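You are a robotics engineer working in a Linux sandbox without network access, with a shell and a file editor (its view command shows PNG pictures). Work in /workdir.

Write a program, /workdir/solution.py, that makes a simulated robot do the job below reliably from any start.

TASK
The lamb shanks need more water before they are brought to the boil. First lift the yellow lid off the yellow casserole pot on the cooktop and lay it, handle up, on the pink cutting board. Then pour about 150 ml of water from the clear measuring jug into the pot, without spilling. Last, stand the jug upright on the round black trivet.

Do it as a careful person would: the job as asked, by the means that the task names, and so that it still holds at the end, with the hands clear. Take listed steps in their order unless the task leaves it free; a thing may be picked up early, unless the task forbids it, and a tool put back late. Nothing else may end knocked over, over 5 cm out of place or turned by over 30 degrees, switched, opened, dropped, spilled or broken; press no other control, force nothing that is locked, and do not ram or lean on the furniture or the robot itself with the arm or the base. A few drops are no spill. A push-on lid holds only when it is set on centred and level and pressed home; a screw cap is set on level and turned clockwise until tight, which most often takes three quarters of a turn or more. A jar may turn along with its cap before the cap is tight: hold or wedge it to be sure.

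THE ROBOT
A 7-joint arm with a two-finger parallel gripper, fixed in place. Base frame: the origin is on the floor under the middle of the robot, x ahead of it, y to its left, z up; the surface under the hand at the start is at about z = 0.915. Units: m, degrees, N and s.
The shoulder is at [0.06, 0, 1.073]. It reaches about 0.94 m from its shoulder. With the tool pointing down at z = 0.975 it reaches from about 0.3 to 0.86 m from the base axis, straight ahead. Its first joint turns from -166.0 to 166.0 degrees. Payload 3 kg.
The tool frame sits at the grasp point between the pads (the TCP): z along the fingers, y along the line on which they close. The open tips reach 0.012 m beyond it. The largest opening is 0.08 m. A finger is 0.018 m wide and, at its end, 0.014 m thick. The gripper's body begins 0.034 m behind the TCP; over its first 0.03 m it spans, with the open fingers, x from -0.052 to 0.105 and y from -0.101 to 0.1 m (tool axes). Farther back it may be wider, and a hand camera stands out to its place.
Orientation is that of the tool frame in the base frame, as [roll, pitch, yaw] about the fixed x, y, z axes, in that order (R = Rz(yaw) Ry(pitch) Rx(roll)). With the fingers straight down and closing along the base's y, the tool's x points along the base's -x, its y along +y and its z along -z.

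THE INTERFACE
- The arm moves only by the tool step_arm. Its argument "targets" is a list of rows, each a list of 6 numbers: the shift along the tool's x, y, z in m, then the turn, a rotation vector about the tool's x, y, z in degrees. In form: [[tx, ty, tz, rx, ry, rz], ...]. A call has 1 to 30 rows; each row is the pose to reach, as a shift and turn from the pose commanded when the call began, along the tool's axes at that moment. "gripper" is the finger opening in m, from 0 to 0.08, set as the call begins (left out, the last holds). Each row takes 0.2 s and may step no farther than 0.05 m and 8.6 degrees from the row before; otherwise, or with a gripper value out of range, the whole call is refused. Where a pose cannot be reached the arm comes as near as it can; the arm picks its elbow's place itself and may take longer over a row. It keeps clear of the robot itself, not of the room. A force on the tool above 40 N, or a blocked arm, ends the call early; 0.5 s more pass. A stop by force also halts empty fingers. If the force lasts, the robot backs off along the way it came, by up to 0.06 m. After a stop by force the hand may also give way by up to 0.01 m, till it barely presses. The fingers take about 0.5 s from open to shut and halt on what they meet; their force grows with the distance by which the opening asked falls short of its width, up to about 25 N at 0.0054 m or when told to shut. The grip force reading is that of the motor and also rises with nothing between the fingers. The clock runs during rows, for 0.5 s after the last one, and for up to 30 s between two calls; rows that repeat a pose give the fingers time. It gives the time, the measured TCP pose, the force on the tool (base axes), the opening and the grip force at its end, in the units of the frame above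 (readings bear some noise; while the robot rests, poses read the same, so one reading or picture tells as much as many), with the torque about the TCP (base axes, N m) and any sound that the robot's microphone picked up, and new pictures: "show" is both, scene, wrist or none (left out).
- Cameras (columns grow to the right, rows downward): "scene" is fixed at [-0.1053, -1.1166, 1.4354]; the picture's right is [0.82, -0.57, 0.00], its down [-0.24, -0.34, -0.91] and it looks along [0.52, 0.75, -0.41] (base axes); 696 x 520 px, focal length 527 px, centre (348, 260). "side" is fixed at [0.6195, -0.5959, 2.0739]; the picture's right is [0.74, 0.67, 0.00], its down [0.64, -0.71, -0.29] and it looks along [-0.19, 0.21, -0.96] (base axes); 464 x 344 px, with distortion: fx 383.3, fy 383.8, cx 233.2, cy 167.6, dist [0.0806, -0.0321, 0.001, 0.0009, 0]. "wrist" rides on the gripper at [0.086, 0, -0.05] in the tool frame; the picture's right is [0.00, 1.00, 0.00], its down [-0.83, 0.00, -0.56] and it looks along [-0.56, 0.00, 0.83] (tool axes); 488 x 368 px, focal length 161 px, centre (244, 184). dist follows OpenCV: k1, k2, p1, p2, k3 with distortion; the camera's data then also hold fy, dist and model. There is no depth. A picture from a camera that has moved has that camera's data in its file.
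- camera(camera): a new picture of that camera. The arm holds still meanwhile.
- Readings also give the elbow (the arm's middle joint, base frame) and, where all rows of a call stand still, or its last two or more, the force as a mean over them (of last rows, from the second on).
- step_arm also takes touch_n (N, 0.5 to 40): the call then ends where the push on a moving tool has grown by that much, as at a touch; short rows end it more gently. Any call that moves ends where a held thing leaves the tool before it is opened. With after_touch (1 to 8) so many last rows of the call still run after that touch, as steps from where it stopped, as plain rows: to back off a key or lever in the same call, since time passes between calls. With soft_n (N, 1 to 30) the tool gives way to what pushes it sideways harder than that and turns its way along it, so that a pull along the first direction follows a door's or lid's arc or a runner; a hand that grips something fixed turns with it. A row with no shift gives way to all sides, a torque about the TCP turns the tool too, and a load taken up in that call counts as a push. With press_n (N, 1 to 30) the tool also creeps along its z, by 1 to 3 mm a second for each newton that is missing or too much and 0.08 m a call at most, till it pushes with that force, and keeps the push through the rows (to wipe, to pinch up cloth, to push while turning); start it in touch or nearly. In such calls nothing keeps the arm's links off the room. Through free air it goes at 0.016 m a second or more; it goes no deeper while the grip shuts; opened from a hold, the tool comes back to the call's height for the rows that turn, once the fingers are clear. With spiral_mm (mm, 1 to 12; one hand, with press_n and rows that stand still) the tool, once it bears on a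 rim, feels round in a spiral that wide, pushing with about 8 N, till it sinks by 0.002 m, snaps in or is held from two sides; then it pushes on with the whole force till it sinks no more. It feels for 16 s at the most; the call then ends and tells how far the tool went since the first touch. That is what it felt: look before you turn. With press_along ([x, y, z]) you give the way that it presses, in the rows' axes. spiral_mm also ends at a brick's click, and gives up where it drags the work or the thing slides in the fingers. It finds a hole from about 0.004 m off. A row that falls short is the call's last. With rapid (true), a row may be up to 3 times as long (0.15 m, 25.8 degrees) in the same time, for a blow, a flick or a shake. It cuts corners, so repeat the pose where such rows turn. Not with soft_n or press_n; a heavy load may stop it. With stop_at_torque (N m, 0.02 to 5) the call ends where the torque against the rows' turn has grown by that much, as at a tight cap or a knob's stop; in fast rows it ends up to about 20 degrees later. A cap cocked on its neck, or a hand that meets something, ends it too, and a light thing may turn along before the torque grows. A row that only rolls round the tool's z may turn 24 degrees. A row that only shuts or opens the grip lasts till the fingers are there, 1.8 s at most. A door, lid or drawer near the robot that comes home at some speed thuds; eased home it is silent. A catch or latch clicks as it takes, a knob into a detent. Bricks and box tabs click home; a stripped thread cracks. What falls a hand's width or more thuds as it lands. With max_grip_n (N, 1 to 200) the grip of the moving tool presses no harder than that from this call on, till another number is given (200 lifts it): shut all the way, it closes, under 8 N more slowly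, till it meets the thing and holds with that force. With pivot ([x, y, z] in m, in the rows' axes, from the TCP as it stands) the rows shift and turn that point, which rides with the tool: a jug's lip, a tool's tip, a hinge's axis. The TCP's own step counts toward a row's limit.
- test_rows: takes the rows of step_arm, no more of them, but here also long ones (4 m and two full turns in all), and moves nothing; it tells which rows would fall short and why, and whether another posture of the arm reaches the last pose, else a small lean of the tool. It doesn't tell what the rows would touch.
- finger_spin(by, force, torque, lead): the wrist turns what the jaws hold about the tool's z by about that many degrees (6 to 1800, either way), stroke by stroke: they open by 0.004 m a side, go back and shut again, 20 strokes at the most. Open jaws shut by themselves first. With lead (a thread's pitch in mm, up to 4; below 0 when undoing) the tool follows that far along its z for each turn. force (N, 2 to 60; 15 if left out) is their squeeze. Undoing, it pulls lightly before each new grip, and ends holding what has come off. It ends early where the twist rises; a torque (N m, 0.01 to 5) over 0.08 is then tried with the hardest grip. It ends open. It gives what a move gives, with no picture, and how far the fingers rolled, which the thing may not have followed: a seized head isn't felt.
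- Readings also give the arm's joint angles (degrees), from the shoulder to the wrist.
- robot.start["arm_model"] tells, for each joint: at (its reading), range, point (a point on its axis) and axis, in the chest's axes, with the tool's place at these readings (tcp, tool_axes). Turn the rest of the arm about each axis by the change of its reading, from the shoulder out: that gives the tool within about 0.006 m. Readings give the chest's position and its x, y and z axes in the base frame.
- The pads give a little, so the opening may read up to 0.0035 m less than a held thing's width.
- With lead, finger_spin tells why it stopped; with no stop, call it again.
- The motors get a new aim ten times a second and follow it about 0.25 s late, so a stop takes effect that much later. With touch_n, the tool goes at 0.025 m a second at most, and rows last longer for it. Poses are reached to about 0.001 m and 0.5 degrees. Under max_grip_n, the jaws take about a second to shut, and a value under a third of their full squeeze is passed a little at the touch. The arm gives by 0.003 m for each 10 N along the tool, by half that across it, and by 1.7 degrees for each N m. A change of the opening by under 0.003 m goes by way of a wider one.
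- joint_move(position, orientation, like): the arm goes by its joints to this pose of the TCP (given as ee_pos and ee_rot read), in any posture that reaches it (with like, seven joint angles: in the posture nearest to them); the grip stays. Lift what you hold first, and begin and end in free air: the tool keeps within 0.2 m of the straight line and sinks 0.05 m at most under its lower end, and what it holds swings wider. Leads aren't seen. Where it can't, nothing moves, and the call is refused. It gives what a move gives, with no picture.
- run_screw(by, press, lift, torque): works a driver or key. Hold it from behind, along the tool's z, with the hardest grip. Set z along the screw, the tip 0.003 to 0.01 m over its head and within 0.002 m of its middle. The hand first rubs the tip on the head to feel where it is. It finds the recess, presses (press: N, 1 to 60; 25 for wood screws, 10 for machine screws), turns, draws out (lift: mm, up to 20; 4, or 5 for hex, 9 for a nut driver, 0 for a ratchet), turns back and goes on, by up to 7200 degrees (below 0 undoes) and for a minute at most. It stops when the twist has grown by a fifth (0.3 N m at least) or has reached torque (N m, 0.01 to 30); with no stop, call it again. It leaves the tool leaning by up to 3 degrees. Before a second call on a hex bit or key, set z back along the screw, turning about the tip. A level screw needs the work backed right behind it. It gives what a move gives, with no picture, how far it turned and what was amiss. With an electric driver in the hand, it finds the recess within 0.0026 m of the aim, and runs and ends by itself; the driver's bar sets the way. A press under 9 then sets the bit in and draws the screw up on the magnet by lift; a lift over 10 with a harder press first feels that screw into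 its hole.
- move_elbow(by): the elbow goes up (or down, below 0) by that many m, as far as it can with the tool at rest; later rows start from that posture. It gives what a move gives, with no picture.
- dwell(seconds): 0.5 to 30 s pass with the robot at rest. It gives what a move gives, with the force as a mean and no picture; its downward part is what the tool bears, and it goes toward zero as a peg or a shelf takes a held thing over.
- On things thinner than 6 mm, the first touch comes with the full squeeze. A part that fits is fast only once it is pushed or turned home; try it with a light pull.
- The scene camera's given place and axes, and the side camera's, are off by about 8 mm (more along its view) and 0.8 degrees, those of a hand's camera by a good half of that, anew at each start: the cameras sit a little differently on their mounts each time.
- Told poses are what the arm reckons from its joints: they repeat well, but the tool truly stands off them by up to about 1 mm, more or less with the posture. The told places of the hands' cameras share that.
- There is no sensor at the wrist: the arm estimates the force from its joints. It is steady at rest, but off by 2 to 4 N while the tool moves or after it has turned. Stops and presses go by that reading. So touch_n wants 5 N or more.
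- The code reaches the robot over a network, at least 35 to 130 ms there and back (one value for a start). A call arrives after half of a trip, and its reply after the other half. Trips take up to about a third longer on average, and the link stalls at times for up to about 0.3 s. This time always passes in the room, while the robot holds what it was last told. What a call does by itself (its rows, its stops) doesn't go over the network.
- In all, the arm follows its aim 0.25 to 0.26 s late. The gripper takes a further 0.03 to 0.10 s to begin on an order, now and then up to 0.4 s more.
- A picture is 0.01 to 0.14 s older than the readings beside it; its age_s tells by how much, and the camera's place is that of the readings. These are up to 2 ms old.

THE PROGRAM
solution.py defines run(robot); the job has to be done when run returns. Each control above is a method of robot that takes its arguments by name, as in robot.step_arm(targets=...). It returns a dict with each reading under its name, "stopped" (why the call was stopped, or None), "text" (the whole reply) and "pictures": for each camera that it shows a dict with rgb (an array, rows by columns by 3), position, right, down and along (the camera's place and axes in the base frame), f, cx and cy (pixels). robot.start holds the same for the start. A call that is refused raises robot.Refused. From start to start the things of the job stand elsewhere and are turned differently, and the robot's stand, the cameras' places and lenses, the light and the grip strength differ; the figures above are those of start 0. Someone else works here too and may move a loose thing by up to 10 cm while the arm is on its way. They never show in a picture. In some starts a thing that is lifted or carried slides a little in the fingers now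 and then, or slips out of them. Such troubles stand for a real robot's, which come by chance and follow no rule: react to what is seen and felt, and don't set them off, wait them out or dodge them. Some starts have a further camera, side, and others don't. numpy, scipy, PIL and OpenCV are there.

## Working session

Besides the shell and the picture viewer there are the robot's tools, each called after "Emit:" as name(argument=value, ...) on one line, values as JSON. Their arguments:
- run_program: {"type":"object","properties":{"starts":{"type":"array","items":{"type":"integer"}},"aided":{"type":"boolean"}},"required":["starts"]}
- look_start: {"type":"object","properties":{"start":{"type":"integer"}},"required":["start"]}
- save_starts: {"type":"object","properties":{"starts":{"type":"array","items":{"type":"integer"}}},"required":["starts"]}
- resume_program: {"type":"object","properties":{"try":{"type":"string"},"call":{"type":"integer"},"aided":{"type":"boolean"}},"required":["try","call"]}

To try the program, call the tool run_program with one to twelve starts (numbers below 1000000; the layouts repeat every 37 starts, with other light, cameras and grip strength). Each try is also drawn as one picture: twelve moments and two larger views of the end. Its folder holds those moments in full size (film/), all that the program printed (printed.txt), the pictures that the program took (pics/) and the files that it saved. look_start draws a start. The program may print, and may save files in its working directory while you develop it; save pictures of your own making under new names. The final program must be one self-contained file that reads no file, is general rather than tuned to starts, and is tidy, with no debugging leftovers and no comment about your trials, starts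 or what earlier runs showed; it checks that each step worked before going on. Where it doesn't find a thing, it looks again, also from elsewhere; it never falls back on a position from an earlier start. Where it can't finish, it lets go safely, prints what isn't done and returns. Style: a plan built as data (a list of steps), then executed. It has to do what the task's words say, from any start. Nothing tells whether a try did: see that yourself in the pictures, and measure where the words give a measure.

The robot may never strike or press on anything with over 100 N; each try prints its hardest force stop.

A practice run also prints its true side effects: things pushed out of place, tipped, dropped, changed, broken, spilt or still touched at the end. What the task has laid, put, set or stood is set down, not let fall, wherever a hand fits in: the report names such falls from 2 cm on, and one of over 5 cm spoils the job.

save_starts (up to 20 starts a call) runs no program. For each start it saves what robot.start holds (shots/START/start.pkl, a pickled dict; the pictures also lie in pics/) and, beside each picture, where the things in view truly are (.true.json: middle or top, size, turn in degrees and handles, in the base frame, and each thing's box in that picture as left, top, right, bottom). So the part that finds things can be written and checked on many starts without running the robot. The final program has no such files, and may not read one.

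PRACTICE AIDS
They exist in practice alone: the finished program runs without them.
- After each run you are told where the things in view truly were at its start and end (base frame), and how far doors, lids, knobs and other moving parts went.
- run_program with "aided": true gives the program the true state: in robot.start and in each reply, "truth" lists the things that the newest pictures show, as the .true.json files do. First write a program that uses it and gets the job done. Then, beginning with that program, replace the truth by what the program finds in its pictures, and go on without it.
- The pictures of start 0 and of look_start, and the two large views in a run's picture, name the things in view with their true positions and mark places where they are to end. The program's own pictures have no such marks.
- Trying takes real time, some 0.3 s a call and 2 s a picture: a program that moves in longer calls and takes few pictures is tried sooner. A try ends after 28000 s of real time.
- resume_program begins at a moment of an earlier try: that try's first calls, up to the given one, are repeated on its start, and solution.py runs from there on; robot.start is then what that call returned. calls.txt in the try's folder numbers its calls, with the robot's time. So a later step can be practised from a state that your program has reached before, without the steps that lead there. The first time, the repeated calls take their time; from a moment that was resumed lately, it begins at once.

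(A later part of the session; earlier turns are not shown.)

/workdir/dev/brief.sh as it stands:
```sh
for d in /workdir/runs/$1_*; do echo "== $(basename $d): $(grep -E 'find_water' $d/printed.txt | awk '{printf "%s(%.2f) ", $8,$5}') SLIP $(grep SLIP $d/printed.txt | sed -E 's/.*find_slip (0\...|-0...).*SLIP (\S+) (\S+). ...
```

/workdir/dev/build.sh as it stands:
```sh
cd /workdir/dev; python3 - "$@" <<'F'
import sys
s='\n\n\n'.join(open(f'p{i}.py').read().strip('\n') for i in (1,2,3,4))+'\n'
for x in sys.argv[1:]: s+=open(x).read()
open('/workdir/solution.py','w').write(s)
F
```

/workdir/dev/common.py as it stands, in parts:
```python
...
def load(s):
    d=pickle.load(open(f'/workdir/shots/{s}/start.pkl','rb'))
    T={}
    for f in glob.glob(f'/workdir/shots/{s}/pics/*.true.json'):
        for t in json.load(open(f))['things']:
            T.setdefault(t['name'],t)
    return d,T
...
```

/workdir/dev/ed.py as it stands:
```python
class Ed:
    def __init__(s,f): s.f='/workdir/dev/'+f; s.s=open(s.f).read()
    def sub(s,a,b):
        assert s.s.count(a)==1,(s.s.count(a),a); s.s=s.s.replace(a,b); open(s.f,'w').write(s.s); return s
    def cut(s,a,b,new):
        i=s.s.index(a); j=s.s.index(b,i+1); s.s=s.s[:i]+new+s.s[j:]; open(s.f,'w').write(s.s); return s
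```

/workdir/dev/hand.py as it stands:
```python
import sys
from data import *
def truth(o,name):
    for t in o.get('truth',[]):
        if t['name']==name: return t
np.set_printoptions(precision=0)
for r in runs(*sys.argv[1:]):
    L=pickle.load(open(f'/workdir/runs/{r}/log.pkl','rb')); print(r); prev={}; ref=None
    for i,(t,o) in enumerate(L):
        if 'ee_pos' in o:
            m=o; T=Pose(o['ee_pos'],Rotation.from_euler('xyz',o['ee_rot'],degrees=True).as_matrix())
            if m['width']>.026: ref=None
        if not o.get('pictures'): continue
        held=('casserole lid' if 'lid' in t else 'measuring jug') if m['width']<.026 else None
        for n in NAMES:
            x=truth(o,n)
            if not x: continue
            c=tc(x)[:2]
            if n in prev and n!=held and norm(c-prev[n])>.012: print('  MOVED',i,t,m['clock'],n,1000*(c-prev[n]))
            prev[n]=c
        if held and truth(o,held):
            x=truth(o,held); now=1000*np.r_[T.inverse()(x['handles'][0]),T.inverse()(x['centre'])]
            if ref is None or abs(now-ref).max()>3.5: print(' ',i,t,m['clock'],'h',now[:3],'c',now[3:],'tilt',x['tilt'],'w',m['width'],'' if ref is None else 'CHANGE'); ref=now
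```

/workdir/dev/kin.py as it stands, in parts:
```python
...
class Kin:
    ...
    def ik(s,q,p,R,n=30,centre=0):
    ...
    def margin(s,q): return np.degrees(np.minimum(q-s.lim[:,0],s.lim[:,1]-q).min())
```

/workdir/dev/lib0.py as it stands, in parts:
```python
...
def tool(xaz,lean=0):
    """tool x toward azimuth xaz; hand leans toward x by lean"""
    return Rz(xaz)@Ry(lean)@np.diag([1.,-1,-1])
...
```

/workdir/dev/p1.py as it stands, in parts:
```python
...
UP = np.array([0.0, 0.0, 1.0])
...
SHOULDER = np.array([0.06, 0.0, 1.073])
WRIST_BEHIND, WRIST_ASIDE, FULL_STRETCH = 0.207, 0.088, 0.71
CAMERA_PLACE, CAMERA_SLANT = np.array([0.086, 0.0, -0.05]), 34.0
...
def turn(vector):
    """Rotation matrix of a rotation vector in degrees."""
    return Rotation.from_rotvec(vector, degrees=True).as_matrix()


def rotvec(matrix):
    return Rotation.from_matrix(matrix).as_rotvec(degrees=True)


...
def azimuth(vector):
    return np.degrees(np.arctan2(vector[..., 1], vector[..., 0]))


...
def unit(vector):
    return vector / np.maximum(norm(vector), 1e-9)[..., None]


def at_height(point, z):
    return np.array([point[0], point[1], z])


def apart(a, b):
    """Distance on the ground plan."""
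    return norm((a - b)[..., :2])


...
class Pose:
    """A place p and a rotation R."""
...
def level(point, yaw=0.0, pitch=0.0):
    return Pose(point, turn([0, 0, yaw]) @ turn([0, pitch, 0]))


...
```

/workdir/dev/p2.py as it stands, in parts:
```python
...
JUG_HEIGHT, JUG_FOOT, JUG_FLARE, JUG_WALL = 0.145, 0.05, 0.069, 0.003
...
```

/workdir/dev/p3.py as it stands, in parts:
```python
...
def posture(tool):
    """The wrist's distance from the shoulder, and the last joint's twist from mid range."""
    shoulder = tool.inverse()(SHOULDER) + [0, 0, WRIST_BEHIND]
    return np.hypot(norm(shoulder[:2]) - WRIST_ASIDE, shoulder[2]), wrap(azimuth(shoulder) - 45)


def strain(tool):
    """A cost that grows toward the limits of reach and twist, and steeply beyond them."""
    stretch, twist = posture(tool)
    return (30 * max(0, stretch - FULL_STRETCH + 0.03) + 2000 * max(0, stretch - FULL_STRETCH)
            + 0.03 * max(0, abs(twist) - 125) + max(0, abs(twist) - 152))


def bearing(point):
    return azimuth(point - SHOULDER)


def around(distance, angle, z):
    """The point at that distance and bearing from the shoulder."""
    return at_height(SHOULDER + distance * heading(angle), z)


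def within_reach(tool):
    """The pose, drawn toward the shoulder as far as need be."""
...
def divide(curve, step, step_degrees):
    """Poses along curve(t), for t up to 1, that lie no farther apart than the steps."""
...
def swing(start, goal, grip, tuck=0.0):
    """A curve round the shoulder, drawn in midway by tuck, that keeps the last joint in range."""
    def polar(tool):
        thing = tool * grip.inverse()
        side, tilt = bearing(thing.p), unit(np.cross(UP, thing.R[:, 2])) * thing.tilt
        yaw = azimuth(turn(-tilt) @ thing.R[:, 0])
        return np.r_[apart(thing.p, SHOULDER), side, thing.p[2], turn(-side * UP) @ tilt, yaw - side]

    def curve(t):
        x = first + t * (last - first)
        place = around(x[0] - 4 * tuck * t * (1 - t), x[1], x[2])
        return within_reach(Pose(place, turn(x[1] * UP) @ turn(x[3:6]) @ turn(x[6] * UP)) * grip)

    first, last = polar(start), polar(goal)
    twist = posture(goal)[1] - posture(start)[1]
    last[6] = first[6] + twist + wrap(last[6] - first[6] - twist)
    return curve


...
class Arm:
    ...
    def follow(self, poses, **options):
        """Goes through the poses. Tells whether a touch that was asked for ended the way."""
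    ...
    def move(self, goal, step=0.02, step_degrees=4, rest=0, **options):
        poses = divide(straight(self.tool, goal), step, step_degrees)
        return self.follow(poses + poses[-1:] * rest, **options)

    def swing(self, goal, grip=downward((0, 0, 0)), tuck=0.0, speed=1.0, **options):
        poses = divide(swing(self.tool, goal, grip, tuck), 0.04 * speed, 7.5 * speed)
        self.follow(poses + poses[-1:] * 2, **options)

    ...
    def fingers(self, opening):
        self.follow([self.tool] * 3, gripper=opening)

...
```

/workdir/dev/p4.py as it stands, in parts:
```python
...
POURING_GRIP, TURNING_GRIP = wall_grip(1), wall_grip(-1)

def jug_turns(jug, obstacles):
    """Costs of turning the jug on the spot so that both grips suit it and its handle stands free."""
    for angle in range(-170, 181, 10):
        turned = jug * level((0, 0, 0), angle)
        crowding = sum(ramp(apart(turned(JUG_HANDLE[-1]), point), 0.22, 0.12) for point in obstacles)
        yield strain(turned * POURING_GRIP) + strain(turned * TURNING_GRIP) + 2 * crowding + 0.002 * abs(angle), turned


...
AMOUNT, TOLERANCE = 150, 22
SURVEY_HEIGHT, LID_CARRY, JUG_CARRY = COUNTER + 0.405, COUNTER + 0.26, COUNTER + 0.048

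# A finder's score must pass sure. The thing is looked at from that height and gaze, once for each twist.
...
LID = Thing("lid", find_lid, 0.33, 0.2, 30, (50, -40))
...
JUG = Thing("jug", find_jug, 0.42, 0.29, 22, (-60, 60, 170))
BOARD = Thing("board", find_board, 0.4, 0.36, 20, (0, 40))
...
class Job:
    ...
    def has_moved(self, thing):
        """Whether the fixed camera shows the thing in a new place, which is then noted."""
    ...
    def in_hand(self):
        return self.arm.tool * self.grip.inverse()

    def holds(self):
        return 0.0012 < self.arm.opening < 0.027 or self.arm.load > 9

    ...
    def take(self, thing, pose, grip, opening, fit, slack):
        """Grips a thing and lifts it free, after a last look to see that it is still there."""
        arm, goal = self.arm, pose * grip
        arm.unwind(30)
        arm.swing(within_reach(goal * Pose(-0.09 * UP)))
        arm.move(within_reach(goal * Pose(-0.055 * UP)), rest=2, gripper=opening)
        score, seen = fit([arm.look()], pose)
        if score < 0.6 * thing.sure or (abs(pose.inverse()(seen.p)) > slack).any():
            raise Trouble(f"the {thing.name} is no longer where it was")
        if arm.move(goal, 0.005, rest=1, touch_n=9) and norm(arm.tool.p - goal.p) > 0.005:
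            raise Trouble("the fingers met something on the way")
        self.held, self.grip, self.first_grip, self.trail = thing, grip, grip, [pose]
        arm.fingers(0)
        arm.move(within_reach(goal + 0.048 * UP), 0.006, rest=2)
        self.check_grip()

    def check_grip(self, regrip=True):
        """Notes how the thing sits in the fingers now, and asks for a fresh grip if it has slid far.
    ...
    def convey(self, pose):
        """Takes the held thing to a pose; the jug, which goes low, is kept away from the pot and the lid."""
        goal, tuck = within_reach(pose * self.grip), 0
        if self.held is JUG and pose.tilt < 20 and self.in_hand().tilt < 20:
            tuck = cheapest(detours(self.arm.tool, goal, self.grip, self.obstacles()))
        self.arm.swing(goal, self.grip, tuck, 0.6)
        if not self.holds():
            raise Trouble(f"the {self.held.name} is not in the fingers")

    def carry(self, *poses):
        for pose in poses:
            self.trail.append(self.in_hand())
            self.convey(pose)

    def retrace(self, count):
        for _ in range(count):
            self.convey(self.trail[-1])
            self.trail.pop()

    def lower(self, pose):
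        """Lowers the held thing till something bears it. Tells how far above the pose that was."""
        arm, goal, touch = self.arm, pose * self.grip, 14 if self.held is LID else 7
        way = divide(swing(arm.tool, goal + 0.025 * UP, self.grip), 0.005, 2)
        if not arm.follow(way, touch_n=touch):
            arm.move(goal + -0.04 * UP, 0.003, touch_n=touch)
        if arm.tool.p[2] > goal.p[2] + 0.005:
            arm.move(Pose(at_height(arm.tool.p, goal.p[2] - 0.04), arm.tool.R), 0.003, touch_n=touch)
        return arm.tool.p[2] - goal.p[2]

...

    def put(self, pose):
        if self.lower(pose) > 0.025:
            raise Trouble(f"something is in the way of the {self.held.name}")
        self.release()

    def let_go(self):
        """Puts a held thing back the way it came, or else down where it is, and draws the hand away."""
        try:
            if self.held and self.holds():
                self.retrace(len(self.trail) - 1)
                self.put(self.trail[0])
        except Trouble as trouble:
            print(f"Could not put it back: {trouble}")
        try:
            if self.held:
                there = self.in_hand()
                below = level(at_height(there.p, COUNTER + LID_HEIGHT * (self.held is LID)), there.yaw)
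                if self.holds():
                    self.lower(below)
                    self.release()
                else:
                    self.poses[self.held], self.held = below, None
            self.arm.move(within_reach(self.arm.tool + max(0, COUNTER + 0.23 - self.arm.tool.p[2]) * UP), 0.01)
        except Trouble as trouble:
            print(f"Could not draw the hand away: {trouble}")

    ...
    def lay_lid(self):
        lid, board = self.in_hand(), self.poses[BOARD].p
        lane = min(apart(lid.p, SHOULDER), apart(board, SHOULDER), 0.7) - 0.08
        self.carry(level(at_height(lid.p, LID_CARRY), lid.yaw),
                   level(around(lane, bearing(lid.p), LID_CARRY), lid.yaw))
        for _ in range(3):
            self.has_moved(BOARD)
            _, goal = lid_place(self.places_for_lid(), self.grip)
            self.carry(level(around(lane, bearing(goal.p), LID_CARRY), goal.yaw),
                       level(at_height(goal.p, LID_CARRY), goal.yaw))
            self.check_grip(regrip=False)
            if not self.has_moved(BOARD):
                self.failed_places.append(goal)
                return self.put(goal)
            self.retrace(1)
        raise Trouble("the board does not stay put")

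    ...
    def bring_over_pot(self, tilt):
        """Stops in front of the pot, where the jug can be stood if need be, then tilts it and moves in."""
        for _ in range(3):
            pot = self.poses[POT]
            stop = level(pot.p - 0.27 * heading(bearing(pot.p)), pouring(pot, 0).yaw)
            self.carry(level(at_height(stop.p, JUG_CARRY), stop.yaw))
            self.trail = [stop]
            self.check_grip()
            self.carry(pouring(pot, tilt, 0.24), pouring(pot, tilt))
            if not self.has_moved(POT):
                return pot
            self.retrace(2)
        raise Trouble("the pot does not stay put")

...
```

View /tmp/a.png

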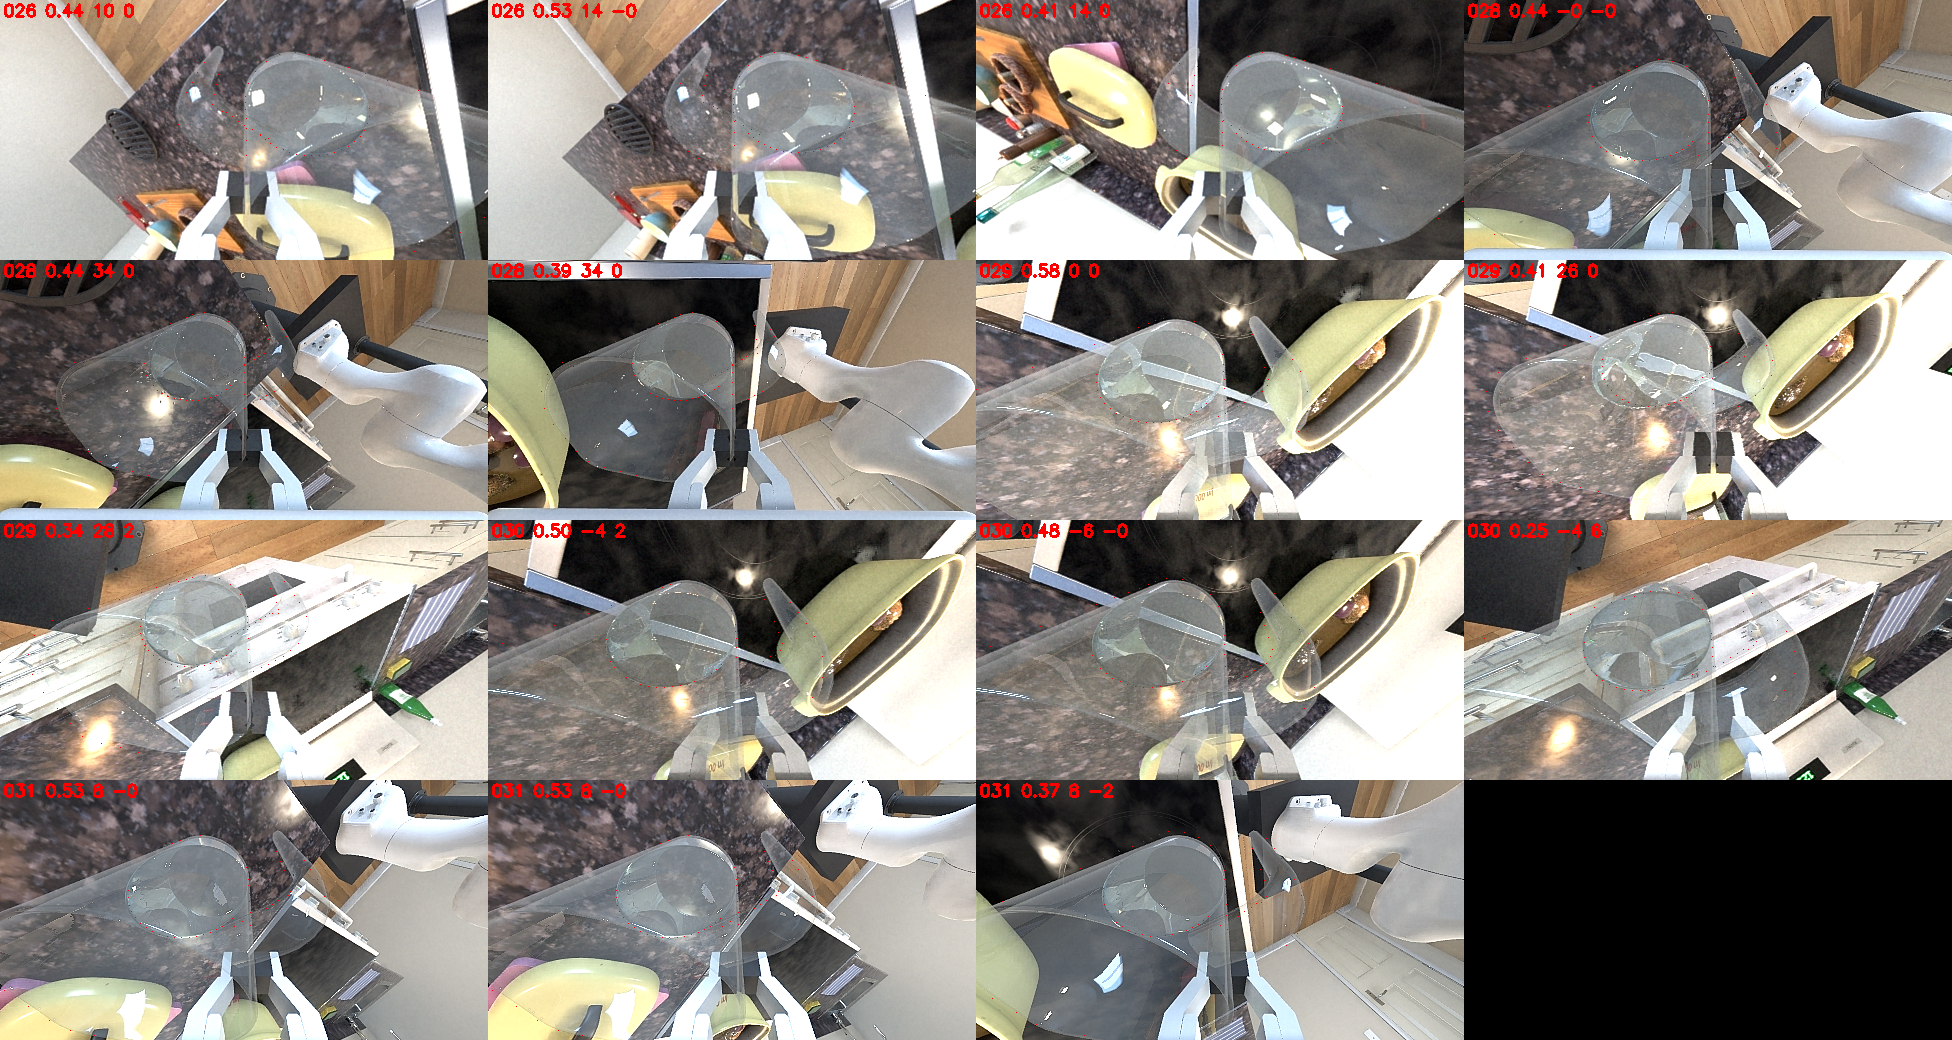

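```bash
cd /workdir/dev; cp p4.py p4_upright.bak; cp p3.py p3_upright.bak; python3 - <<'F'
from ed import Ed
e=Ed('p3.py')
e.cut('''        side, tilt = bearing(thing.p)''','''    first, last = polar''','''        side, tilt = bearing(thing.p), unit(np.cross(thing.R[2], UP)) * thing.tilt
        return np.r_[apart(thing.p, SHOULDER), side, thing.p[2], tilt, azimuth(thing.R @ turn(tilt)[0]) - side]

    def curve(t):
        x = first + t * (last - first)
        place = around(x[0] - 4 * tuck * t * (1 - t), x[1], x[2])
        return within_reach(level(place, x[1] + x[6]) * Pose(R=turn(x[3:6])) * grip)

''')
e=Ed('p4.py')
e.sub('''def jug_turns(jug''','''def hanging(jug, grip):
    """The jug tipped on the edge of its foot, as far as reach allows, so that it hangs nearly under the pinch.

    Its weight then does not pry the fingers apart, and it does not rock if it slides.
    """
    edge = -JUG_FOOT * unit(at_height(grip.p, 0))
    tipped = (jug * Pose(edge, turn(lean * unit(np.cross(UP, edge)))) * Pose(-edge) for lean in range(27, 0, -1))
    return next((pose for pose in tipped if strain(pose * grip) < 1.5), jug)


def jug_turns(jug''')
e.sub("COUNTER + 0.048\n","COUNTER + 0.042\n")
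e.sub('''        self.held, self.grip, self.first_grip, self.trail = thing, grip, grip, [pose]
        arm.fingers(0)
        arm.move(within_reach(goal + 0.048 * UP), 0.006, rest=2)
''','''        self.held, self.grip, self.first_grip, self.trail = thing, grip, grip, [pose, pose + 0.042 * UP]
        arm.fingers(0)
        for lifted in (pose + 0.008 * UP, self.trail[1]):
            arm.swing(self.slung(lifted), grip, speed=0.3)
''')
e.sub('''    def holds(self):''','''    def slung(self, pose):
        """Where the tool is when it carries the held thing at a pose."""
        if self.held is JUG and pose.tilt < 10:
            pose = hanging(pose, self.grip)
        return within_reach(pose * self.grip)

    def holds(self):''')
e.sub('''        goal, tuck = within_reach(pose * self.grip), 0
        if self.held is JUG and pose.tilt < 20 and self.in_hand().tilt < 20:''','''        goal, tuck = self.slung(pose), 0
        if self.held is JUG and max(pose.tilt, self.in_hand().tilt) < 40:''')
e.sub("self.trail.append(self.in_hand())","self.trail.append(pose)")
e.sub('''            self.convey(self.trail[-1])
            self.trail.pop()
''','''            self.trail.pop()
            self.convey(self.trail[-1])
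''')
e.cut('''        """Lowers the held thing till''','''        if arm.tool.p[2] > goal.p[2] + 0.005''','''        """Lowers the held thing, righting it low down, till something bears it. Tells how far above the pose."""
        arm, goal, slung = self.arm, pose * self.grip, self.slung(pose)
        touch, gap = (14, 0.025) if self.held is LID else (7, 0.012)
        touched = arm.follow(divide(swing(arm.tool, slung + gap * UP, self.grip), 0.005, 2), touch_n=touch)
        if self.held is JUG:
            arm.swing(goal + (arm.tool.p - slung.p) * UP, self.grip, speed=0.3)
        if not touched:
            arm.move(goal + -0.04 * UP, 0.003, touch_n=touch)
''')
e.sub('''    def put(self, pose):
''','''    def put(self, pose):
        self.check_grip(regrip=False)
''')
e.sub("self.retrace(len(self.trail) - 1)","self.retrace(len(self.trail) - 2)")
e.sub('''goal.yaw))
            self.check_grip(regrip=False)
            if not self.has_moved(BOARD):''','''goal.yaw))
            if not self.has_moved(BOARD):''')
e.sub("self.trail = [stop]","self.trail = [stop, self.trail[-1]]")
F
cat kin.py | head -60
```

```text
import numpy as np, cv2
from scipy.spatial.transform import Rotation as Rot
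class Kin:
    def __init__(s,start):
        m=start['arm_model']; s.at=np.radians(m['at']); s.lim=np.radians(m['range'])
        c=np.array(start['chest position'])
        s.pt=np.array(m['point'])+c; s.ax=np.array(m['axis']); s.ax/=np.linalg.norm(s.ax,axis=1)[:,None]
        s.tcp=np.array(m['tcp'])+c; s.R=Rot.from_matrix(np.array(m['tool_axes']).T).as_matrix()
    def fk(s,q):
        R=np.eye(3);t=np.zeros(3);P=[];A=[]
        for i in range(7):
            P.append(R@s.pt[i]+t);A.append(R@s.ax[i])
            Q=cv2.Rodrigues(s.ax[i]*(q[i]-s.at[i]))[0]
            t=t+R@(s.pt[i]-Q@s.pt[i]);R=R@Q
        return R@s.tcp+t,R@s.R,np.array(P),np.array(A)
    def ik(s,q,p,R,n=30,centre=0):
        q=np.array(q,float)
        for k in range(n):
            p0,R0,P,A=s.fk(q)
            e=np.r_[p-p0,0.3*cv2.Rodrigues(R@R0.T)[0].ravel()]
            if np.linalg.norm(e)<2e-4 and not centre: break
            J=np.r_[np.cross(A,p0-P).T,0.3*A.T]
            Ji=J.T@np.linalg.inv(J@J.T+1e-4*np.eye(6))
            dq=Ji@e
            if centre and k<n-5:
                u=(q-s.lim.mean(1))/(np.ptp(s.lim,axis=1)/2)
                dq+=(np.eye(7)-Ji@J)@(-centre*u**3)
            dq*=min(1,0.3/max(abs(dq).max(),1e-9))
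            q=np.clip(q+dq,s.lim[:,0],s.lim[:,1])
        return q,np.linalg.norm(e)
    def margin(s,q): return np.degrees(np.minimum(q-s.lim[:,0],s.lim[:,1]-q).min())
```

```bash
cd /workdir/dev; cat > t24.py <<'F'
from data import *
from kin import Kin
from common import load
d,_=load(0); K=Kin(d); print(np.degrees(K.lim).round().tolist())
# swing sanity
a=hanging(level((.3,-.4,.95),20),POURING_GRIP)*POURING_GRIP; b=level((.5,0,1.1),-100,56)*POURING_GRIP
c=swing(a,b,POURING_GRIP); print(c(0).p-a.p,c(1).p-b.p,rotvec(c(1).R.T@b.R),rotvec(c(0).R.T@a.R))
for r in (.3,.36,.45,.6,.7,.8):
    row=[]
    for yaw in range(0,360,20):
        j=level(around(r,-45,JUG_CARRY),yaw-45); g=POURING_GRIP
        if strain(j*g)>1.2: row.append('   .    '); continue
        h=hanging(j,g); tw=posture(j*g)[1]
        q=np.radians([-45,-20,0,140,0,70,-tw]); q,e=K.ik(q,(j*g).p,(j*g).R,60,.05); m0=K.margin(q)
        q,e=K.ik(q,(h*g).p,(h*g).R,60,.05)
        row.append('%2.0f:%2.0f/%2.0f'%(h.tilt,m0,K.margin(q) if e<2e-3 else -9))
    print(r,' '.join(row))
F
python3 t24.py
```

```text
[[-164.0, 164.0], [-99.0, 99.0], [-164.0, 164.0], [6.0, 174.0], [-164.0, 164.0], [-33.0, 179.0], [-209.0, 119.0]]
[0. 0. 0.] [0. 0. 0.] [-0. -0.  0.] [ 0. -0.  0.]
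0.3 27: 8/33 27: 6/35 27: 6/35 27: 7/33 27:10/31 27:13/27 27:17/22    .        .        .     27:25/ 5 27:25/ 4 27:24/ 6 27:22/ 9 27:20/14 27:16/19 27:13/24 27:10/29
0.36 27:15/42 27:13/44 27:13/44 27:14/43 27:17/39 27:20/35 27:24/30    .        .        .     27:22/12 27:35/11 27:34/13 27:31/16 27:28/21 27:25/27 27:21/33 27:17/38
0.45 27:27/58 27:26/61 27:25/61 27:27/59 27:30/55 27:34/49 27:26/43    .        .        .     27:19/23 27:36/23 27:50/25 27:47/29 27:43/35 27:39/41 27:35/48 27:31/54
0.6 27:54/72 27:52/68 27:52/67 27:53/71 27:57/78 27:42/62 27:22/46    .        .        .     27:22/ 9 27:38/41 27:55/51 27:72/56 27:75/63 27:69/71 27:63/80 27:58/80
0.7 21:77/43 20:74/41 20:74/41 21:76/41 24:65/40 27:45/50 27:26/44    .        .        .        .        .     27:41/70 27:51/79 27:61/77 27:70/69 27:75/54 25:79/40
0.8  4:57/44  5:62/44  5:62/44  5:59/40  3:50/40    .        .        .        .        .        .        .        .        .        .        .        .      2:47/41
```

```bash
cd /workdir/dev; python3 - <<'F'
from ed import Ed
Ed('p1.py').sub("WRIST_BEHIND, WRIST_ASIDE, FULL_STRETCH = 0.207, 0.088, 0.71","WRIST_BEHIND, WRIST_ASIDE, LEAST_STRETCH, FULL_STRETCH = 0.207, 0.088, 0.26, 0.71")
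Ed('p3.py').sub("            + 0.03 * max(0, abs(twist)","            + 100 * max(0, LEAST_STRETCH - stretch) + 0.03 * max(0, abs(twist)")
F
python3 t24.py | tail -6 | head -2; sh build.sh logw.py
```

```text
0.3 27: 8/33    .        .     27: 7/33 27:10/31 27:13/27 27:17/22    .        .        .     23:25/ 8 24:25/ 7 26:24/ 7 27:22/ 9 27:20/14 27:16/19 27:13/24 27:10/29
0.36 27:15/42 27:13/44 27:13/44 27:14/43 27:17/39 27:20/35 27:24/30    .        .        .     27:22/12 27:35/11 27:34/13 27:31/16 27:28/21 27:25/27 27:21/33 27:17/38
```

Emit:
run_program(starts=[38,39,60,62,63,64,65,66], aided=true)

```text
start 38: the program ran to its end; ended at 236 s after 130 calls; force stops 0; side effects: none; picture: runs/032_start38/film.png
truly, at the start (base frame, m): casserole lid middle [0.728, -0.159, 1.06], turned -119.0 degrees; pink cutting board middle [0.615, -0.509, 0.922], turned -108.0 degrees; measuring jug middle [0.38, -0.464, 0.987], turned -94.0 degrees; casserole pot middle [0.721, -0.116, 0.97], turned -105.0 degrees; trivet top [0.332, -0.836, 0.933], turned -177.0 degrees; onion wedge middle [0.649, -0.116, 0.969], turned 44.0 degrees; onion wedge middle [0.662, -0.065, 0.97], turned 72.0 degrees
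truly, at the end (base frame, m): casserole lid middle [0.614, -0.508, 0.966], turned 113.0 degrees; pink cutting board middle [0.615, -0.509, 0.922], turned -108.0 degrees; measuring jug middle [0.309, -0.791, 1.005], turned 141.0 degrees; casserole pot middle [0.721, -0.116, 0.97], turned -105.0 degrees; trivet top [0.332, -0.836, 0.933], turned -177.0 degrees
truly, parts that move: front right burner knob turns from 0 (shut) to 190 (open) degrees: 0 at the start, 0 to 0 on the way, 0 at the end; back right burner knob turns from 0 (shut) to 190 (open) degrees: 0 at the start, 0 to 0 on the way, 0 at the end; top kitchen unit drawer slides from 0 (shut) to 635 (open) mm: 0 at the start, 0 to 0 on the way, 0 at the end; oven dial turns from 0 (shut) to 240 (open) degrees: 0 at the start, 0 to 0 on the way, 0 at the end

start 39: the program ran to its end; ended at 232 s after 127 calls; force stops 0; side effects: none; picture: runs/032_start39/film.png
truly, at the start (base frame, m): casserole lid middle [0.778, 0.341, 1.06], turned -119.0 degrees; pink cutting board middle [0.891, -0.011, 0.922], turned 9.0 degrees; measuring jug middle [0.37, 0.095, 0.987], turned -90.0 degrees; casserole pot middle [0.771, 0.384, 0.97], turned -105.0 degrees; trivet top [0.369, -0.133, 0.933], turned -5.0 degrees; front right burner knob middle [0.374, 0.32, 0.848], turned to 0.0 degrees (shut 0.0, open 190.0); back right burner knob middle [0.374, 0.42, 0.848], turned to 0.0 degrees (shut 0.0, open 190.0)
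truly, at the end (base frame, m): casserole lid middle [0.881, -0.016, 0.966], turned 130.0 degrees; pink cutting board middle [0.891, -0.011, 0.922], turned 9.0 degrees; measuring jug middle [0.381, -0.129, 1.005], turned 22.0 degrees; casserole pot middle [0.771, 0.384, 0.97], turned -105.0 degrees; trivet top [0.369, -0.133, 0.933], turned -5.0 degrees; trivet middle [0.369, -0.133, 0.924], turned -5.0 degrees; mushroom gills middle [0.638, -0.297, 0.958], turned -70.0 degrees; mushroom gills middle [0.655, -0.288, 0.958], turned -70.0 degrees; mushroom gills middle [0.634, -0.31, 0.958], turned -70.0 degrees; mushroom gills middle [0.674, -0.284, 0.958], turned -70.0 degrees; mushroom stem middle [0.665, -0.315, 0.969], turned -70.0 degrees; mushroom gills middle [0.64, -0.33, 0.958], turned -70.0 degrees; mushroom gills middle [0.685, -0.291, 0.958], turned -70.0 degrees; portobello mushroom middle [0.665, -0.315, 0.951], turned -70.0 degrees; mushroom gills middle [0.65, -0.344, 0.958], turned -70.0 degrees; mushroom gills middle [0.694, -0.311, 0.958], turned -70.0 degrees
truly, parts that move: front right burner knob turns from 0 (shut) to 190 (open) degrees: 0 at the start, 0 to 0 on the way, 0 at the end; back right burner knob turns from 0 (shut) to 190 (open) degrees: 0 at the start, 0 to 0 on the way, 0 at the end; top kitchen unit drawer slides from 0 (shut) to 635 (open) mm: 0 at the start, 0 to 0 on the way, 0 at the end; second kitchen unit drawer slides from 0 (shut) to 635 (open) mm: 0 at the start, 0 to 0 on the way, 0 at the end

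start 60: the program ran to its end; ended at 209 s after 121 calls; force stops 0; side effects: none; picture: runs/032_start60/film.png
truly, at the start (base frame, m): casserole lid middle [0.678, -0.109, 1.06], turned -119.0 degrees; pink cutting board middle [0.624, -0.448, 0.922], turned 80.0 degrees; measuring jug middle [0.39, -0.417, 0.987], turned -133.0 degrees; casserole pot middle [0.671, -0.067, 0.97], turned -105.0 degrees; trivet top [0.279, -0.658, 0.933], turned 34.0 degrees; onion wedge middle [0.599, -0.066, 0.969], turned 44.0 degrees; onion wedge middle [0.612, -0.015, 0.97], turned 72.0 degrees
truly, at the end (base frame, m): casserole lid middle [0.633, -0.46, 0.966], turned -141.0 degrees; pink cutting board middle [0.624, -0.448, 0.922], turned 80.0 degrees; measuring jug middle [0.293, -0.656, 1.005], turned 22.0 degrees; casserole pot middle [0.671, -0.067, 0.97], turned -105.0 degrees; trivet top [0.279, -0.658, 0.933], turned 34.0 degrees; trivet middle [0.279, -0.658, 0.924], turned 34.0 degrees
truly, parts that move: front right burner knob turns from 0 (shut) to 190 (open) degrees: 0 at the start, 0 to 0 on the way, 0 at the end; top kitchen unit drawer slides from 0 (shut) to 635 (open) mm: 0 at the start, 0 to 0 on the way, 0 at the end; back right burner knob turns from 0 (shut) to 190 (open) degrees: 0 at the start, 0 to 0 on the way, 0 at the end; oven dial turns from 0 (shut) to 240 (open) degrees: 0 at the start, 0 to 0 on the way, 0 at the end

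start 62: the program ran to its end; ended at 208 s after 117 calls; force stops 0; side effects: none; picture: runs/032_start62/film.png
truly, at the start (base frame, m): casserole lid middle [0.678, -0.159, 1.06], turned -119.0 degrees; pink cutting board middle [0.611, -0.427, 0.922], turned -18.0 degrees; measuring jug middle [0.279, -0.394, 0.987], turned -12.0 degrees; casserole pot middle [0.671, -0.116, 0.97], turned -105.0 degrees; trivet top [0.258, -0.607, 0.933], turned -107.0 degrees; front right burner knob middle [0.274, -0.18, 0.848], turned to 0.0 degrees (shut 0.0, open 190.0)
truly, at the end (base frame, m): casserole lid middle [0.581, -0.446, 0.966], turned -70.0 degrees; pink cutting board middle [0.611, -0.427, 0.922], turned -18.0 degrees; measuring jug middle [0.272, -0.604, 1.005], turned 22.0 degrees; casserole pot middle [0.671, -0.116, 0.97], turned -105.0 degrees; trivet top [0.258, -0.607, 0.933], turned -107.0 degrees; trivet middle [0.258, -0.607, 0.924], turned -107.0 degrees
truly, parts that move: front right burner knob turns from 0 (shut) to 190 (open) degrees: 0 at the start, 0 to 0 on the way, 0 at the end; back right burner knob turns from 0 (shut) to 190 (open) degrees: 0 at the start, 0 to 0 on the way, 0 at the end; top kitchen unit drawer slides from 0 (shut) to 635 (open) mm: 0 at the start, 0 to 0 on the way, 0 at the end; second kitchen unit drawer slides from 0 (shut) to 635 (open) mm: 0 at the start, 0 to 0 on the way, 0 at the end; oven dial turns from 0 (shut) to 240 (open) degrees: 0 at the start, 0 to 0 on the way, 0 at the end

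start 63: the program ran to its end; ended at 184 s after 101 calls; force stops 0; side effects: none; picture: runs/032_start63/film.png
truly, at the start (base frame, m): casserole lid middle [0.678, -0.159, 1.06], turned -119.0 degrees; pink cutting board middle [0.554, -0.462, 0.922], turned -168.0 degrees; measuring jug middle [0.284, -0.379, 0.987], turned -156.0 degrees; casserole pot middle [0.671, -0.116, 0.97], turned -105.0 degrees; trivet top [0.246, -0.815, 0.933], turned -100.0 degrees
truly, at the end (base frame, m): casserole lid middle [0.555, -0.462, 0.966], turned 83.0 degrees; pink cutting board middle [0.554, -0.462, 0.922], turned -168.0 degrees; measuring jug middle [0.238, -0.8, 1.005], turned 132.0 degrees; casserole pot middle [0.671, -0.116, 0.97], turned -105.0 degrees; trivet top [0.246, -0.815, 0.933], turned -100.0 degrees
truly, parts that move: front right burner knob turns from 0 (shut) to 190 (open) degrees: 0 at the start, 0 to 0 on the way, 0 at the end; back right burner knob turns from 0 (shut) to 190 (open) degrees: 0 at the start, 0 to 0 on the way, 0 at the end; top kitchen unit drawer slides from 0 (shut) to 635 (open) mm: 0 at the start, 0 to 0 on the way, 0 at the end; oven dial turns from 0 (shut) to 240 (open) degrees: 0 at the start, 0 to 0 on the way, 0 at the end

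start 64: the program ran to its end; ended at 178 s after 100 calls; force stops 0; side effects: none; picture: runs/032_start64/film.png
truly, at the start (base frame, m): casserole lid middle [0.45, 0.579, 1.06], turned -74.0 degrees; pink cutting board middle [0.735, 0.323, 0.922], turned 24.0 degrees; measuring jug middle [0.381, 0.245, 0.987], turned -50.0 degrees; casserole pot middle [0.415, 0.604, 0.97], turned -60.0 degrees; trivet top [0.576, -0.081, 0.933], turned -178.0 degrees; onion wedge middle [0.364, 0.554, 0.969], turned 89.0 degrees; onion wedge middle [0.338, 0.599, 0.97], turned 117.0 degrees; lamb shank middle [0.401, 0.554, 0.952], turned -56.0 degrees
truly, at the end (base frame, m): casserole lid middle [0.735, 0.326, 0.966], turned -96.0 degrees; pink cutting board middle [0.735, 0.323, 0.922], turned 24.0 degrees; measuring jug middle [0.582, -0.068, 1.005], turned 61.0 degrees; casserole pot middle [0.415, 0.604, 0.97], turned -60.0 degrees; trivet top [0.576, -0.081, 0.933], turned -178.0 degrees; trivet middle [0.576, -0.081, 0.924], turned -178.0 degrees; mushroom gills middle [0.803, 0.029, 0.958], turned -25.0 degrees; mushroom gills middle [0.809, 0.017, 0.958], turned -25.0 degrees; mushroom gills middle [0.808, 0.048, 0.958], turned -25.0 degrees; mushroom gills middle [0.828, 0.007, 0.958], turned -25.0 degrees; mushroom gills middle [0.819, 0.063, 0.958], turned -25.0 degrees; mushroom stem middle [0.834, 0.035, 0.969], turned -25.0 degrees; mushroom gills middle [0.844, 0.004, 0.958], turned -25.0 degrees; mushroom gills middle [0.832, 0.067, 0.958], turned -25.0 degrees; portobello mushroom middle [0.834, 0.035, 0.951], turned -25.0 degrees
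truly, parts that move: front right burner knob turns from 0 (shut) to 190 (open) degrees: 0 at the start, 0 to 0 on the way, 0 at the end; top kitchen unit drawer slides from 0 (shut) to 635 (open) mm: 0 at the start, 0 to 0 on the way, 0 at the end; back right burner knob turns from 0 (shut) to 190 (open) degrees: 0 at the start, 0 to 0 on the way, 0 at the end; second kitchen unit drawer slides from 0 (shut) to 635 (open) mm: 0 at the start, 0 to 0 on the way, 0 at the end; oven dial turns from 0 (shut) to 240 (open) degrees: 0 at the start, 0 to 0 on the way, 0 at the end

start 65: the program ran to its end; ended at 178 s after 96 calls; force stops 0; side effects: none; picture: runs/032_start65/film.png
truly, at the start (base frame, m): casserole lid middle [0.109, 0.728, 1.06], turned -29.0 degrees; pink cutting board middle [0.505, 0.663, 0.922], turned -90.0 degrees; measuring jug middle [0.308, 0.296, 0.987], turned -74.0 degrees; casserole pot middle [0.066, 0.721, 0.97], turned -15.0 degrees; trivet top [0.705, 0.288, 0.933], turned 83.0 degrees; trivet middle [0.705, 0.288, 0.924], turned 83.0 degrees
truly, at the end (base frame, m): casserole lid middle [0.504, 0.663, 0.966], turned -159.0 degrees; pink cutting board middle [0.505, 0.663, 0.922], turned -90.0 degrees; measuring jug middle [0.695, 0.301, 1.005], turned 132.0 degrees; casserole pot middle [0.066, 0.721, 0.97], turned -15.0 degrees; trivet top [0.705, 0.288, 0.933], turned 83.0 degrees; trivet middle [0.705, 0.288, 0.924], turned 83.0 degrees
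truly, parts that move: front right burner knob turns from 0 (shut) to 190 (open) degrees: 0 at the start, 0 to 0 on the way, 0 at the end; back right burner knob turns from 0 (shut) to 190 (open) degrees: 0 at the start, 0 to 0 on the way, 0 at the end; top kitchen unit drawer slides from 0 (shut) to 635 (open) mm: 0 at the start, 0 to 0 on the way, 0 at the end; oven dial turns from 0 (shut) to 240 (open) degrees: 0 at the start, 0 to 0 on the way, 0 at the end

start 66: the program ran to its end; ended at 173 s after 95 calls; force stops 0; side effects: none; picture: runs/032_start66/film.png
truly, at the start (base frame, m): casserole lid middle [0.678, -0.209, 1.06], turned -119.0 degrees; pink cutting board middle [0.65, -0.574, 0.922], turned 162.0 degrees; measuring jug middle [0.396, -0.469, 0.987], turned 92.0 degrees; casserole pot middle [0.671, -0.167, 0.97], turned -105.0 degrees; trivet top [0.282, -0.745, 0.933], turned -99.0 degrees
truly, at the end (base frame, m): casserole lid middle [0.648, -0.575, 0.966], turned -87.0 degrees; pink cutting board middle [0.65, -0.574, 0.922], turned 162.0 degrees; measuring jug middle [0.282, -0.729, 1.005], turned 92.0 degrees; casserole pot middle [0.671, -0.167, 0.97], turned -105.0 degrees; trivet top [0.282, -0.745, 0.933], turned -99.0 degrees
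truly, parts that move: front right burner knob turns from 0 (shut) to 190 (open) degrees: 0 at the start, 0 to 0 on the way, 0 at the end; back right burner knob turns from 0 (shut) to 190 (open) degrees: 0 at the start, 0 to 0 on the way, 0 at the end; top kitchen unit drawer slides from 0 (shut) to 635 (open) mm: 0 at the start, 0 to 0 on the way, 0 at the end
```

```bash
cd /workdir/dev; sh brief.sh 032; python3 hand.py 032 | grep -E "CHANGE|MOVED|start" | grep -v check_lid
```

```text
== 032_start38: 300(0.56) 294(0.56) 141(0.31) 156(0.44)  SLIP 0.28:0,2 0.29:-0,0 0.53:-2,0 0.57:-2,-0 0.55:-2,-0 0.53:0,-0 0.47:2,0 0.50:-0,2 0.53:2,0 
Poured about 144 ml.
== 032_start39: 294(0.54) 297(0.54) 135(0.38) 141(0.49)  SLIP 0.23:6,2 0.18:10,-4 0.42:-0,0 0.37:-2,-0 0.48:-0,0 0.55:0,-0 0.45:2,0 0.57:-0,0 0.59:-0,0 
Poured about 156 ml.
== 032_start60: 300(0.58) 291(0.59) 153(0.42) 141(0.57)  SLIP 0.36:0,0 0.31:0,0 0.47:-2,-0 0.55:-0,2 0.55:2,2 0.66:-0,0 0.57:0,2 
Could not look over the counter: stopped in row 2: the arm was blocked (hand on something outside); the commanded pose is now the measured one
Could not pick up the jug: stopped in row 5: the held thing left the tool; the commanded pose is now the measured one
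Poured about 150 ml.
== 032_start62: 306(0.63) 150(0.37) 147(0.58)  SLIP 0.31:-0,-2 0.33:-0,-2 0.56:0,0 0.55:0,0 0.55:-0,-0 0.65:-0,0 0.63:-2,0 
Poured about 159 ml.
== 032_start63: 300(0.56) 138(0.29) 162(0.34)  SLIP 0.30:-0,0 0.23:-0,0 0.45:-0,2 0.48:2,-0 0.46:2,0 0.46:-0,2 0.55:-0,-0 
Poured about 138 ml.
== 032_start64: 300(0.54) 141(0.40) 150(0.48)  SLIP 0.31:-4,0 0.27:-4,0 0.57:-2,0 0.62:-0,-0 0.56:0,-2 0.63:2,0 0.54:2,0 
Poured about 150 ml.
== 032_start65: 288(0.56) 123(0.24) 129(0.57)  SLIP 0.24:-4,2 0.16:8,-12 0.36:-0,2 0.46:4,2 0.41:4,2 0.52:2,0 0.50:2,-0 
Poured about 159 ml.
== 032_start66: 300(0.54) 132(0.30) 150(0.46)  SLIP 0.44:-0,-0 0.37:-0,-0 0.65:2,2 0.49:-0,-0 0.51:2,2 0.53:2,2 0.59:-2,2 
Poured about 150 ml.
032_start38
  MOVED 85 pick_up_jug.locate 145.1 measuring jug [ -8. -38.]
032_start39
  MOVED 84 pick_up_jug.locate 145.6 measuring jug [ 31. -24.]
  MOVED 122 check_jug.locate 219.3 measuring jug [38. -7.]
032_start60
  MOVED 78 pick_up_jug.locate 123.0 measuring jug [-14.  -5.]
  MOVED 116 check_jug.locate 196.6 measuring jug [38. -8.]
032_start62
  MOVED 112 check_jug.locate 194.3 measuring jug [40. -8.]
032_start63
032_start64
  MOVED 95 check_jug.locate 165.0 measuring jug [35. 21.]
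032_start65
  MOVED 91 check_jug.locate 164.8 measuring jug [-6. 38.]
032_start66
```

```bash
cd /workdir/dev; head -22 ../runs/032_start60/printed.txt | cut -c1-200; echo; grep -E "^@" ../runs/032_start62/printed.txt | head -12 | cut -c1-150; for d in ../runs/032_*; do head -1 $d/printed.txt | cut -c1-140; done; python3 - <<'F'
from data import *
L=pickle.load(open('/workdir/runs/032_start60/log.pkl','rb')); print(L[0][1]['ee_pos'],L[0][1]['ee_rot'],L[0][1]['joint angles'])
F
```

```text
# 6 survey.sweep t 2.2 [0.4398, -0.0287, 1.3472] [-179.9, -1.0, 175.9] F [-0.4, 0.4, 0.4] w 0.08 0.0 q [-2, -26, -2, 103, -1, 103, 1] stopped in row 2: the arm was blocked (hand on something outside);
Could not look over the counter: stopped in row 2: the arm was blocked (hand on something outside); the commanded pose is now the measured one
# 7 let_go t 3.0 [0.4398, -0.0287, 1.3472] [-179.9, -1.1, 175.9] F [-0.5, 0.5, -0.1] w 0.08 0.0 q [-2, -25, -2, 103, -1, 103, 1]   
# 11 survey.sweep t 6.0 [0.5158, -0.3211, 1.245] [179.9, -18.8, 118.2] F [1.3, 0.5, -0.8] w 0.08 0.1 q [-22, 14, -20, 72, 12, 111, 22]   
# 13 survey.sweep t 8.6 [0.3729, -0.2582, 1.2399] [179.9, -24.0, 175.2] F [2.0, 0.1, -1.9] w 0.08 0.0 q [-16, -14, -15, 106, -14, 109, -27]   
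# 15 survey.sweep t 10.9 [0.2833, -0.4402, 1.2396] [180.0, -24.0, -149.7] F [1.0, -1.1, 0.2] w 0.08 0.0 q [-21, -13, -28, 108, -30, 89, -77]   
# 17 survey.sweep t 14.1 [0.335, -0.5666, 1.2342] [-180.0, -29.0, -74.9] F [2.1, -2.0, -0.3] w 0.08 0.0 q [-15, -5, -46, 108, -14, 48, -160]   
# 19 survey.sweep t 16.3 [0.4829, -0.4164, 1.2347] [179.9, -29.1, -87.9] F [2.4, -0.1, 0.1] w 0.08 0.0 q [-8, -7, -29, 108, -29, 62, -119]   
# 21 survey.sweep t 19.4 [0.5722, -0.2931, 1.2505] [179.6, -14.2, -155.5] F [2.1, 0.3, -1.3] w 0.08 0.2 q [-5, 15, -26, 73, -5, 102, -56]   
@ 22 survey calibrate [ 0.0023 -0.0025 -0.0033  0.2862 -0.1481 -0.0171]  0.7s
@ 22 survey calibrate [-0.0037 -0.0026 -0.0075  0.2333 -0.5576  0.0294]  0.7s
@ 22 survey.search find_jug 0.6953 [ 0.3996 -0.4061  0.9175] y47.5 t0.0  0.8s
@ 22 survey.search find_trivet 0.8151 [ 0.2784 -0.6563  0.933 ] y32.0 t0.0  0.4s
@ 22 survey find_board 0.9506 [ 0.6228 -0.4492  0.929 ] y79.0 t0.0  0.2s
# 23 pick_up_lid.locate t 24.1 [0.6147, -0.1704, 1.1889] [-179.6, -3.7, -153.3] F [0.0, 0.1, -0.9] w 0.08 0.1 q [3, 5, -20, 95, -1, 83, -44]   
# 25 pick_up_lid.locate t 27.1 [0.6238, -0.1048, 1.189] [-179.8, -4.0, 134.8] F [0.2, 0.9, 0.9] w 0.08 0.1 q [7, 4, -19, 95, 3, 84, 33]   
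@ 26 pick_up_lid.locate find_lid 0.5064 [ 0.6775 -0.1156  1.0935] y61.9 t8.3  0.6s
# 27 pick_up_lid.take t 31.9 [0.6811, -0.1264, 1.1716] [173.7, 5.8, -118.4] F [0.5, -2.3, 0.7] w 0.08 0.1 q [-4, 17, -13, 80, 11, 88, -78]   
# 28 pick_up_lid.take t 33.2 [0.6801, -0.1219, 1.1359] [174.0, 5.6, -118.0] F [-0.2, -2.5, -0.4] w 0.04 0.0 q [0, 17, -16, 87, 11, 82, -80]   
@ 29 pick_up_lid.take fit_lid 0.494 [ 0.6807 -0.1131  1.0928] y-118.7 t8.3  0.0s
# 30 pick_up_lid.take t 36.3 [0.6772, -0.1137, 1.0821] [174.0, 5.6, -118.0] F [1.2, 0.7, 2.1] w 0.04 0.0 q [1, 17, -15, 95, 12, 74, -80]   
# 31 pick_up_lid.take t 37.7 [0.6773, -0.1139, 1.0822] [173.9, 5.6, -118.1] F [2.0, -0.1, 2.2] w 0.022 43.9 q [1, 17, -15, 95, 12, 74, -80]   

@ 17 survey calibrate [ 0.0031  0.0008  0.0063 -0.2734  0.1969 -0.1462]  0.8s
@ 17 survey calibrate [ 0.0042 -0.0074 -0.0013  0.3542 -0.2171 -0.3727]  1.4s
@ 17 survey.search find_jug 0.6514 [ 0.2648 -0.3917  0.9167] y167.7 t0.0  2.8s
@ 17 survey.search find_trivet 0.8055 [ 0.2564 -0.609   0.933 ] y72.0 t0.0  1.2s
@ 17 survey find_board 0.822 [ 0.6106 -0.4276  0.929 ] y163.0 t0.0  0.5s
@ 21 survey.locate find_board 0.8888 [ 0.6116 -0.4296  0.929 ] y160.0 t0.0  0.1s
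@ 37 pick_up_lid.locate find_lid 0.4695 [ 0.676  -0.1667  1.095 ] y62.1 t8.6  0.6s
@ 40 pick_up_lid.take fit_lid 0.4479 [ 0.6804 -0.1653  1.0938] y-118.6 t9.0  0.0s
@ 45 pick_up_lid.check_grip find_slip 0.3113 [ 0.6768 -0.1665  1.1431] y-117.6 t7.3 SLIP -0 -2 0.2s
@ 48 lay_lid.has_moved find_board 0.9174 [ 0.6106 -0.4306  0.929 ] y160.0 t0.0  0.1s
@ 51 lay_lid.has_moved find_board 0.6998 [ 0.6106 -0.4306  0.929 ] y160.0 t0.0  0.1s
@ 52 lay_lid.check_grip find_slip 0.3338 [ 0.5824 -0.4501  1.1756] y-69.8 t2.1 SLIP -0 -2 0.2s
# 6 survey.sweep t 3.6 [0.4815, -0.3639, 1.2454] [-179.9, -18.7, 112.7] F [-1.3, 0.6, 0.2] w 0.0801 0.1 q [-27, 15, -21, 72, 12, 112, 22]   
# 6 survey.sweep t 3.1 [0.6148, 0.0593, 1.2446] [-180.0, -19.0, 159.6] F [0.0, -0.3, -1.9] w 0.08 0.1 q [17, 15, -17, 72, 11, 111, 22]   
# 6 survey.sweep t 2.2 [0.4398, -0.0287, 1.3472] [-179.9, -1.0, 175.9] F [-0.4, 0.4, 0.4] w 0.08 0.0 q [-2, -26, -2, 103, -1, 103, 1] stoppe
# 6 survey.sweep t 3.5 [0.5159, -0.3198, 1.244] [-179.9, -19.1, 118.4] F [-2.1, -1.3, 0.6] w 0.0799 0.2 q [-34, 14, -6, 72, 9, 111, 24]   
# 6 survey.sweep t 3.8 [0.4988, -0.3424, 1.2442] [179.8, -19.1, 115.5] F [-0.7, -3.8, 0.2] w 0.08 0.1 q [-59, 15, 22, 73, 4, 110, 28]   
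# 6 survey.sweep t 3.2 [0.5476, 0.2692, 1.2448] [-179.9, -19.0, -177.8] F [-0.5, 0.2, 0.4] w 0.08 0.0 q [39, 14, -16, 72, 11, 111, 23]   
# 6 survey.sweep t 3.7 [0.333, 0.4852, 1.2438] [-180.0, -19.0, -146.1] F [-1.9, 2.5, -0.2] w 0.0799 0.1 q [38, 15, 24, 73, 3, 110, 29]   
# 6 survey.sweep t 3.5 [0.495, -0.3479, 1.2449] [-180.0, -18.8, 114.7] F [1.4, 1.7, -1.0] w 0.0801 0.1 q [-52, 14, 12, 73, 6, 110, 27]   
[0.441, -0.0146, 1.3576] [180.0, 0.0, -180.0] [-0.3, -25.3, -1.3, 101.6, -0.5, 103.7, -1.6]
```

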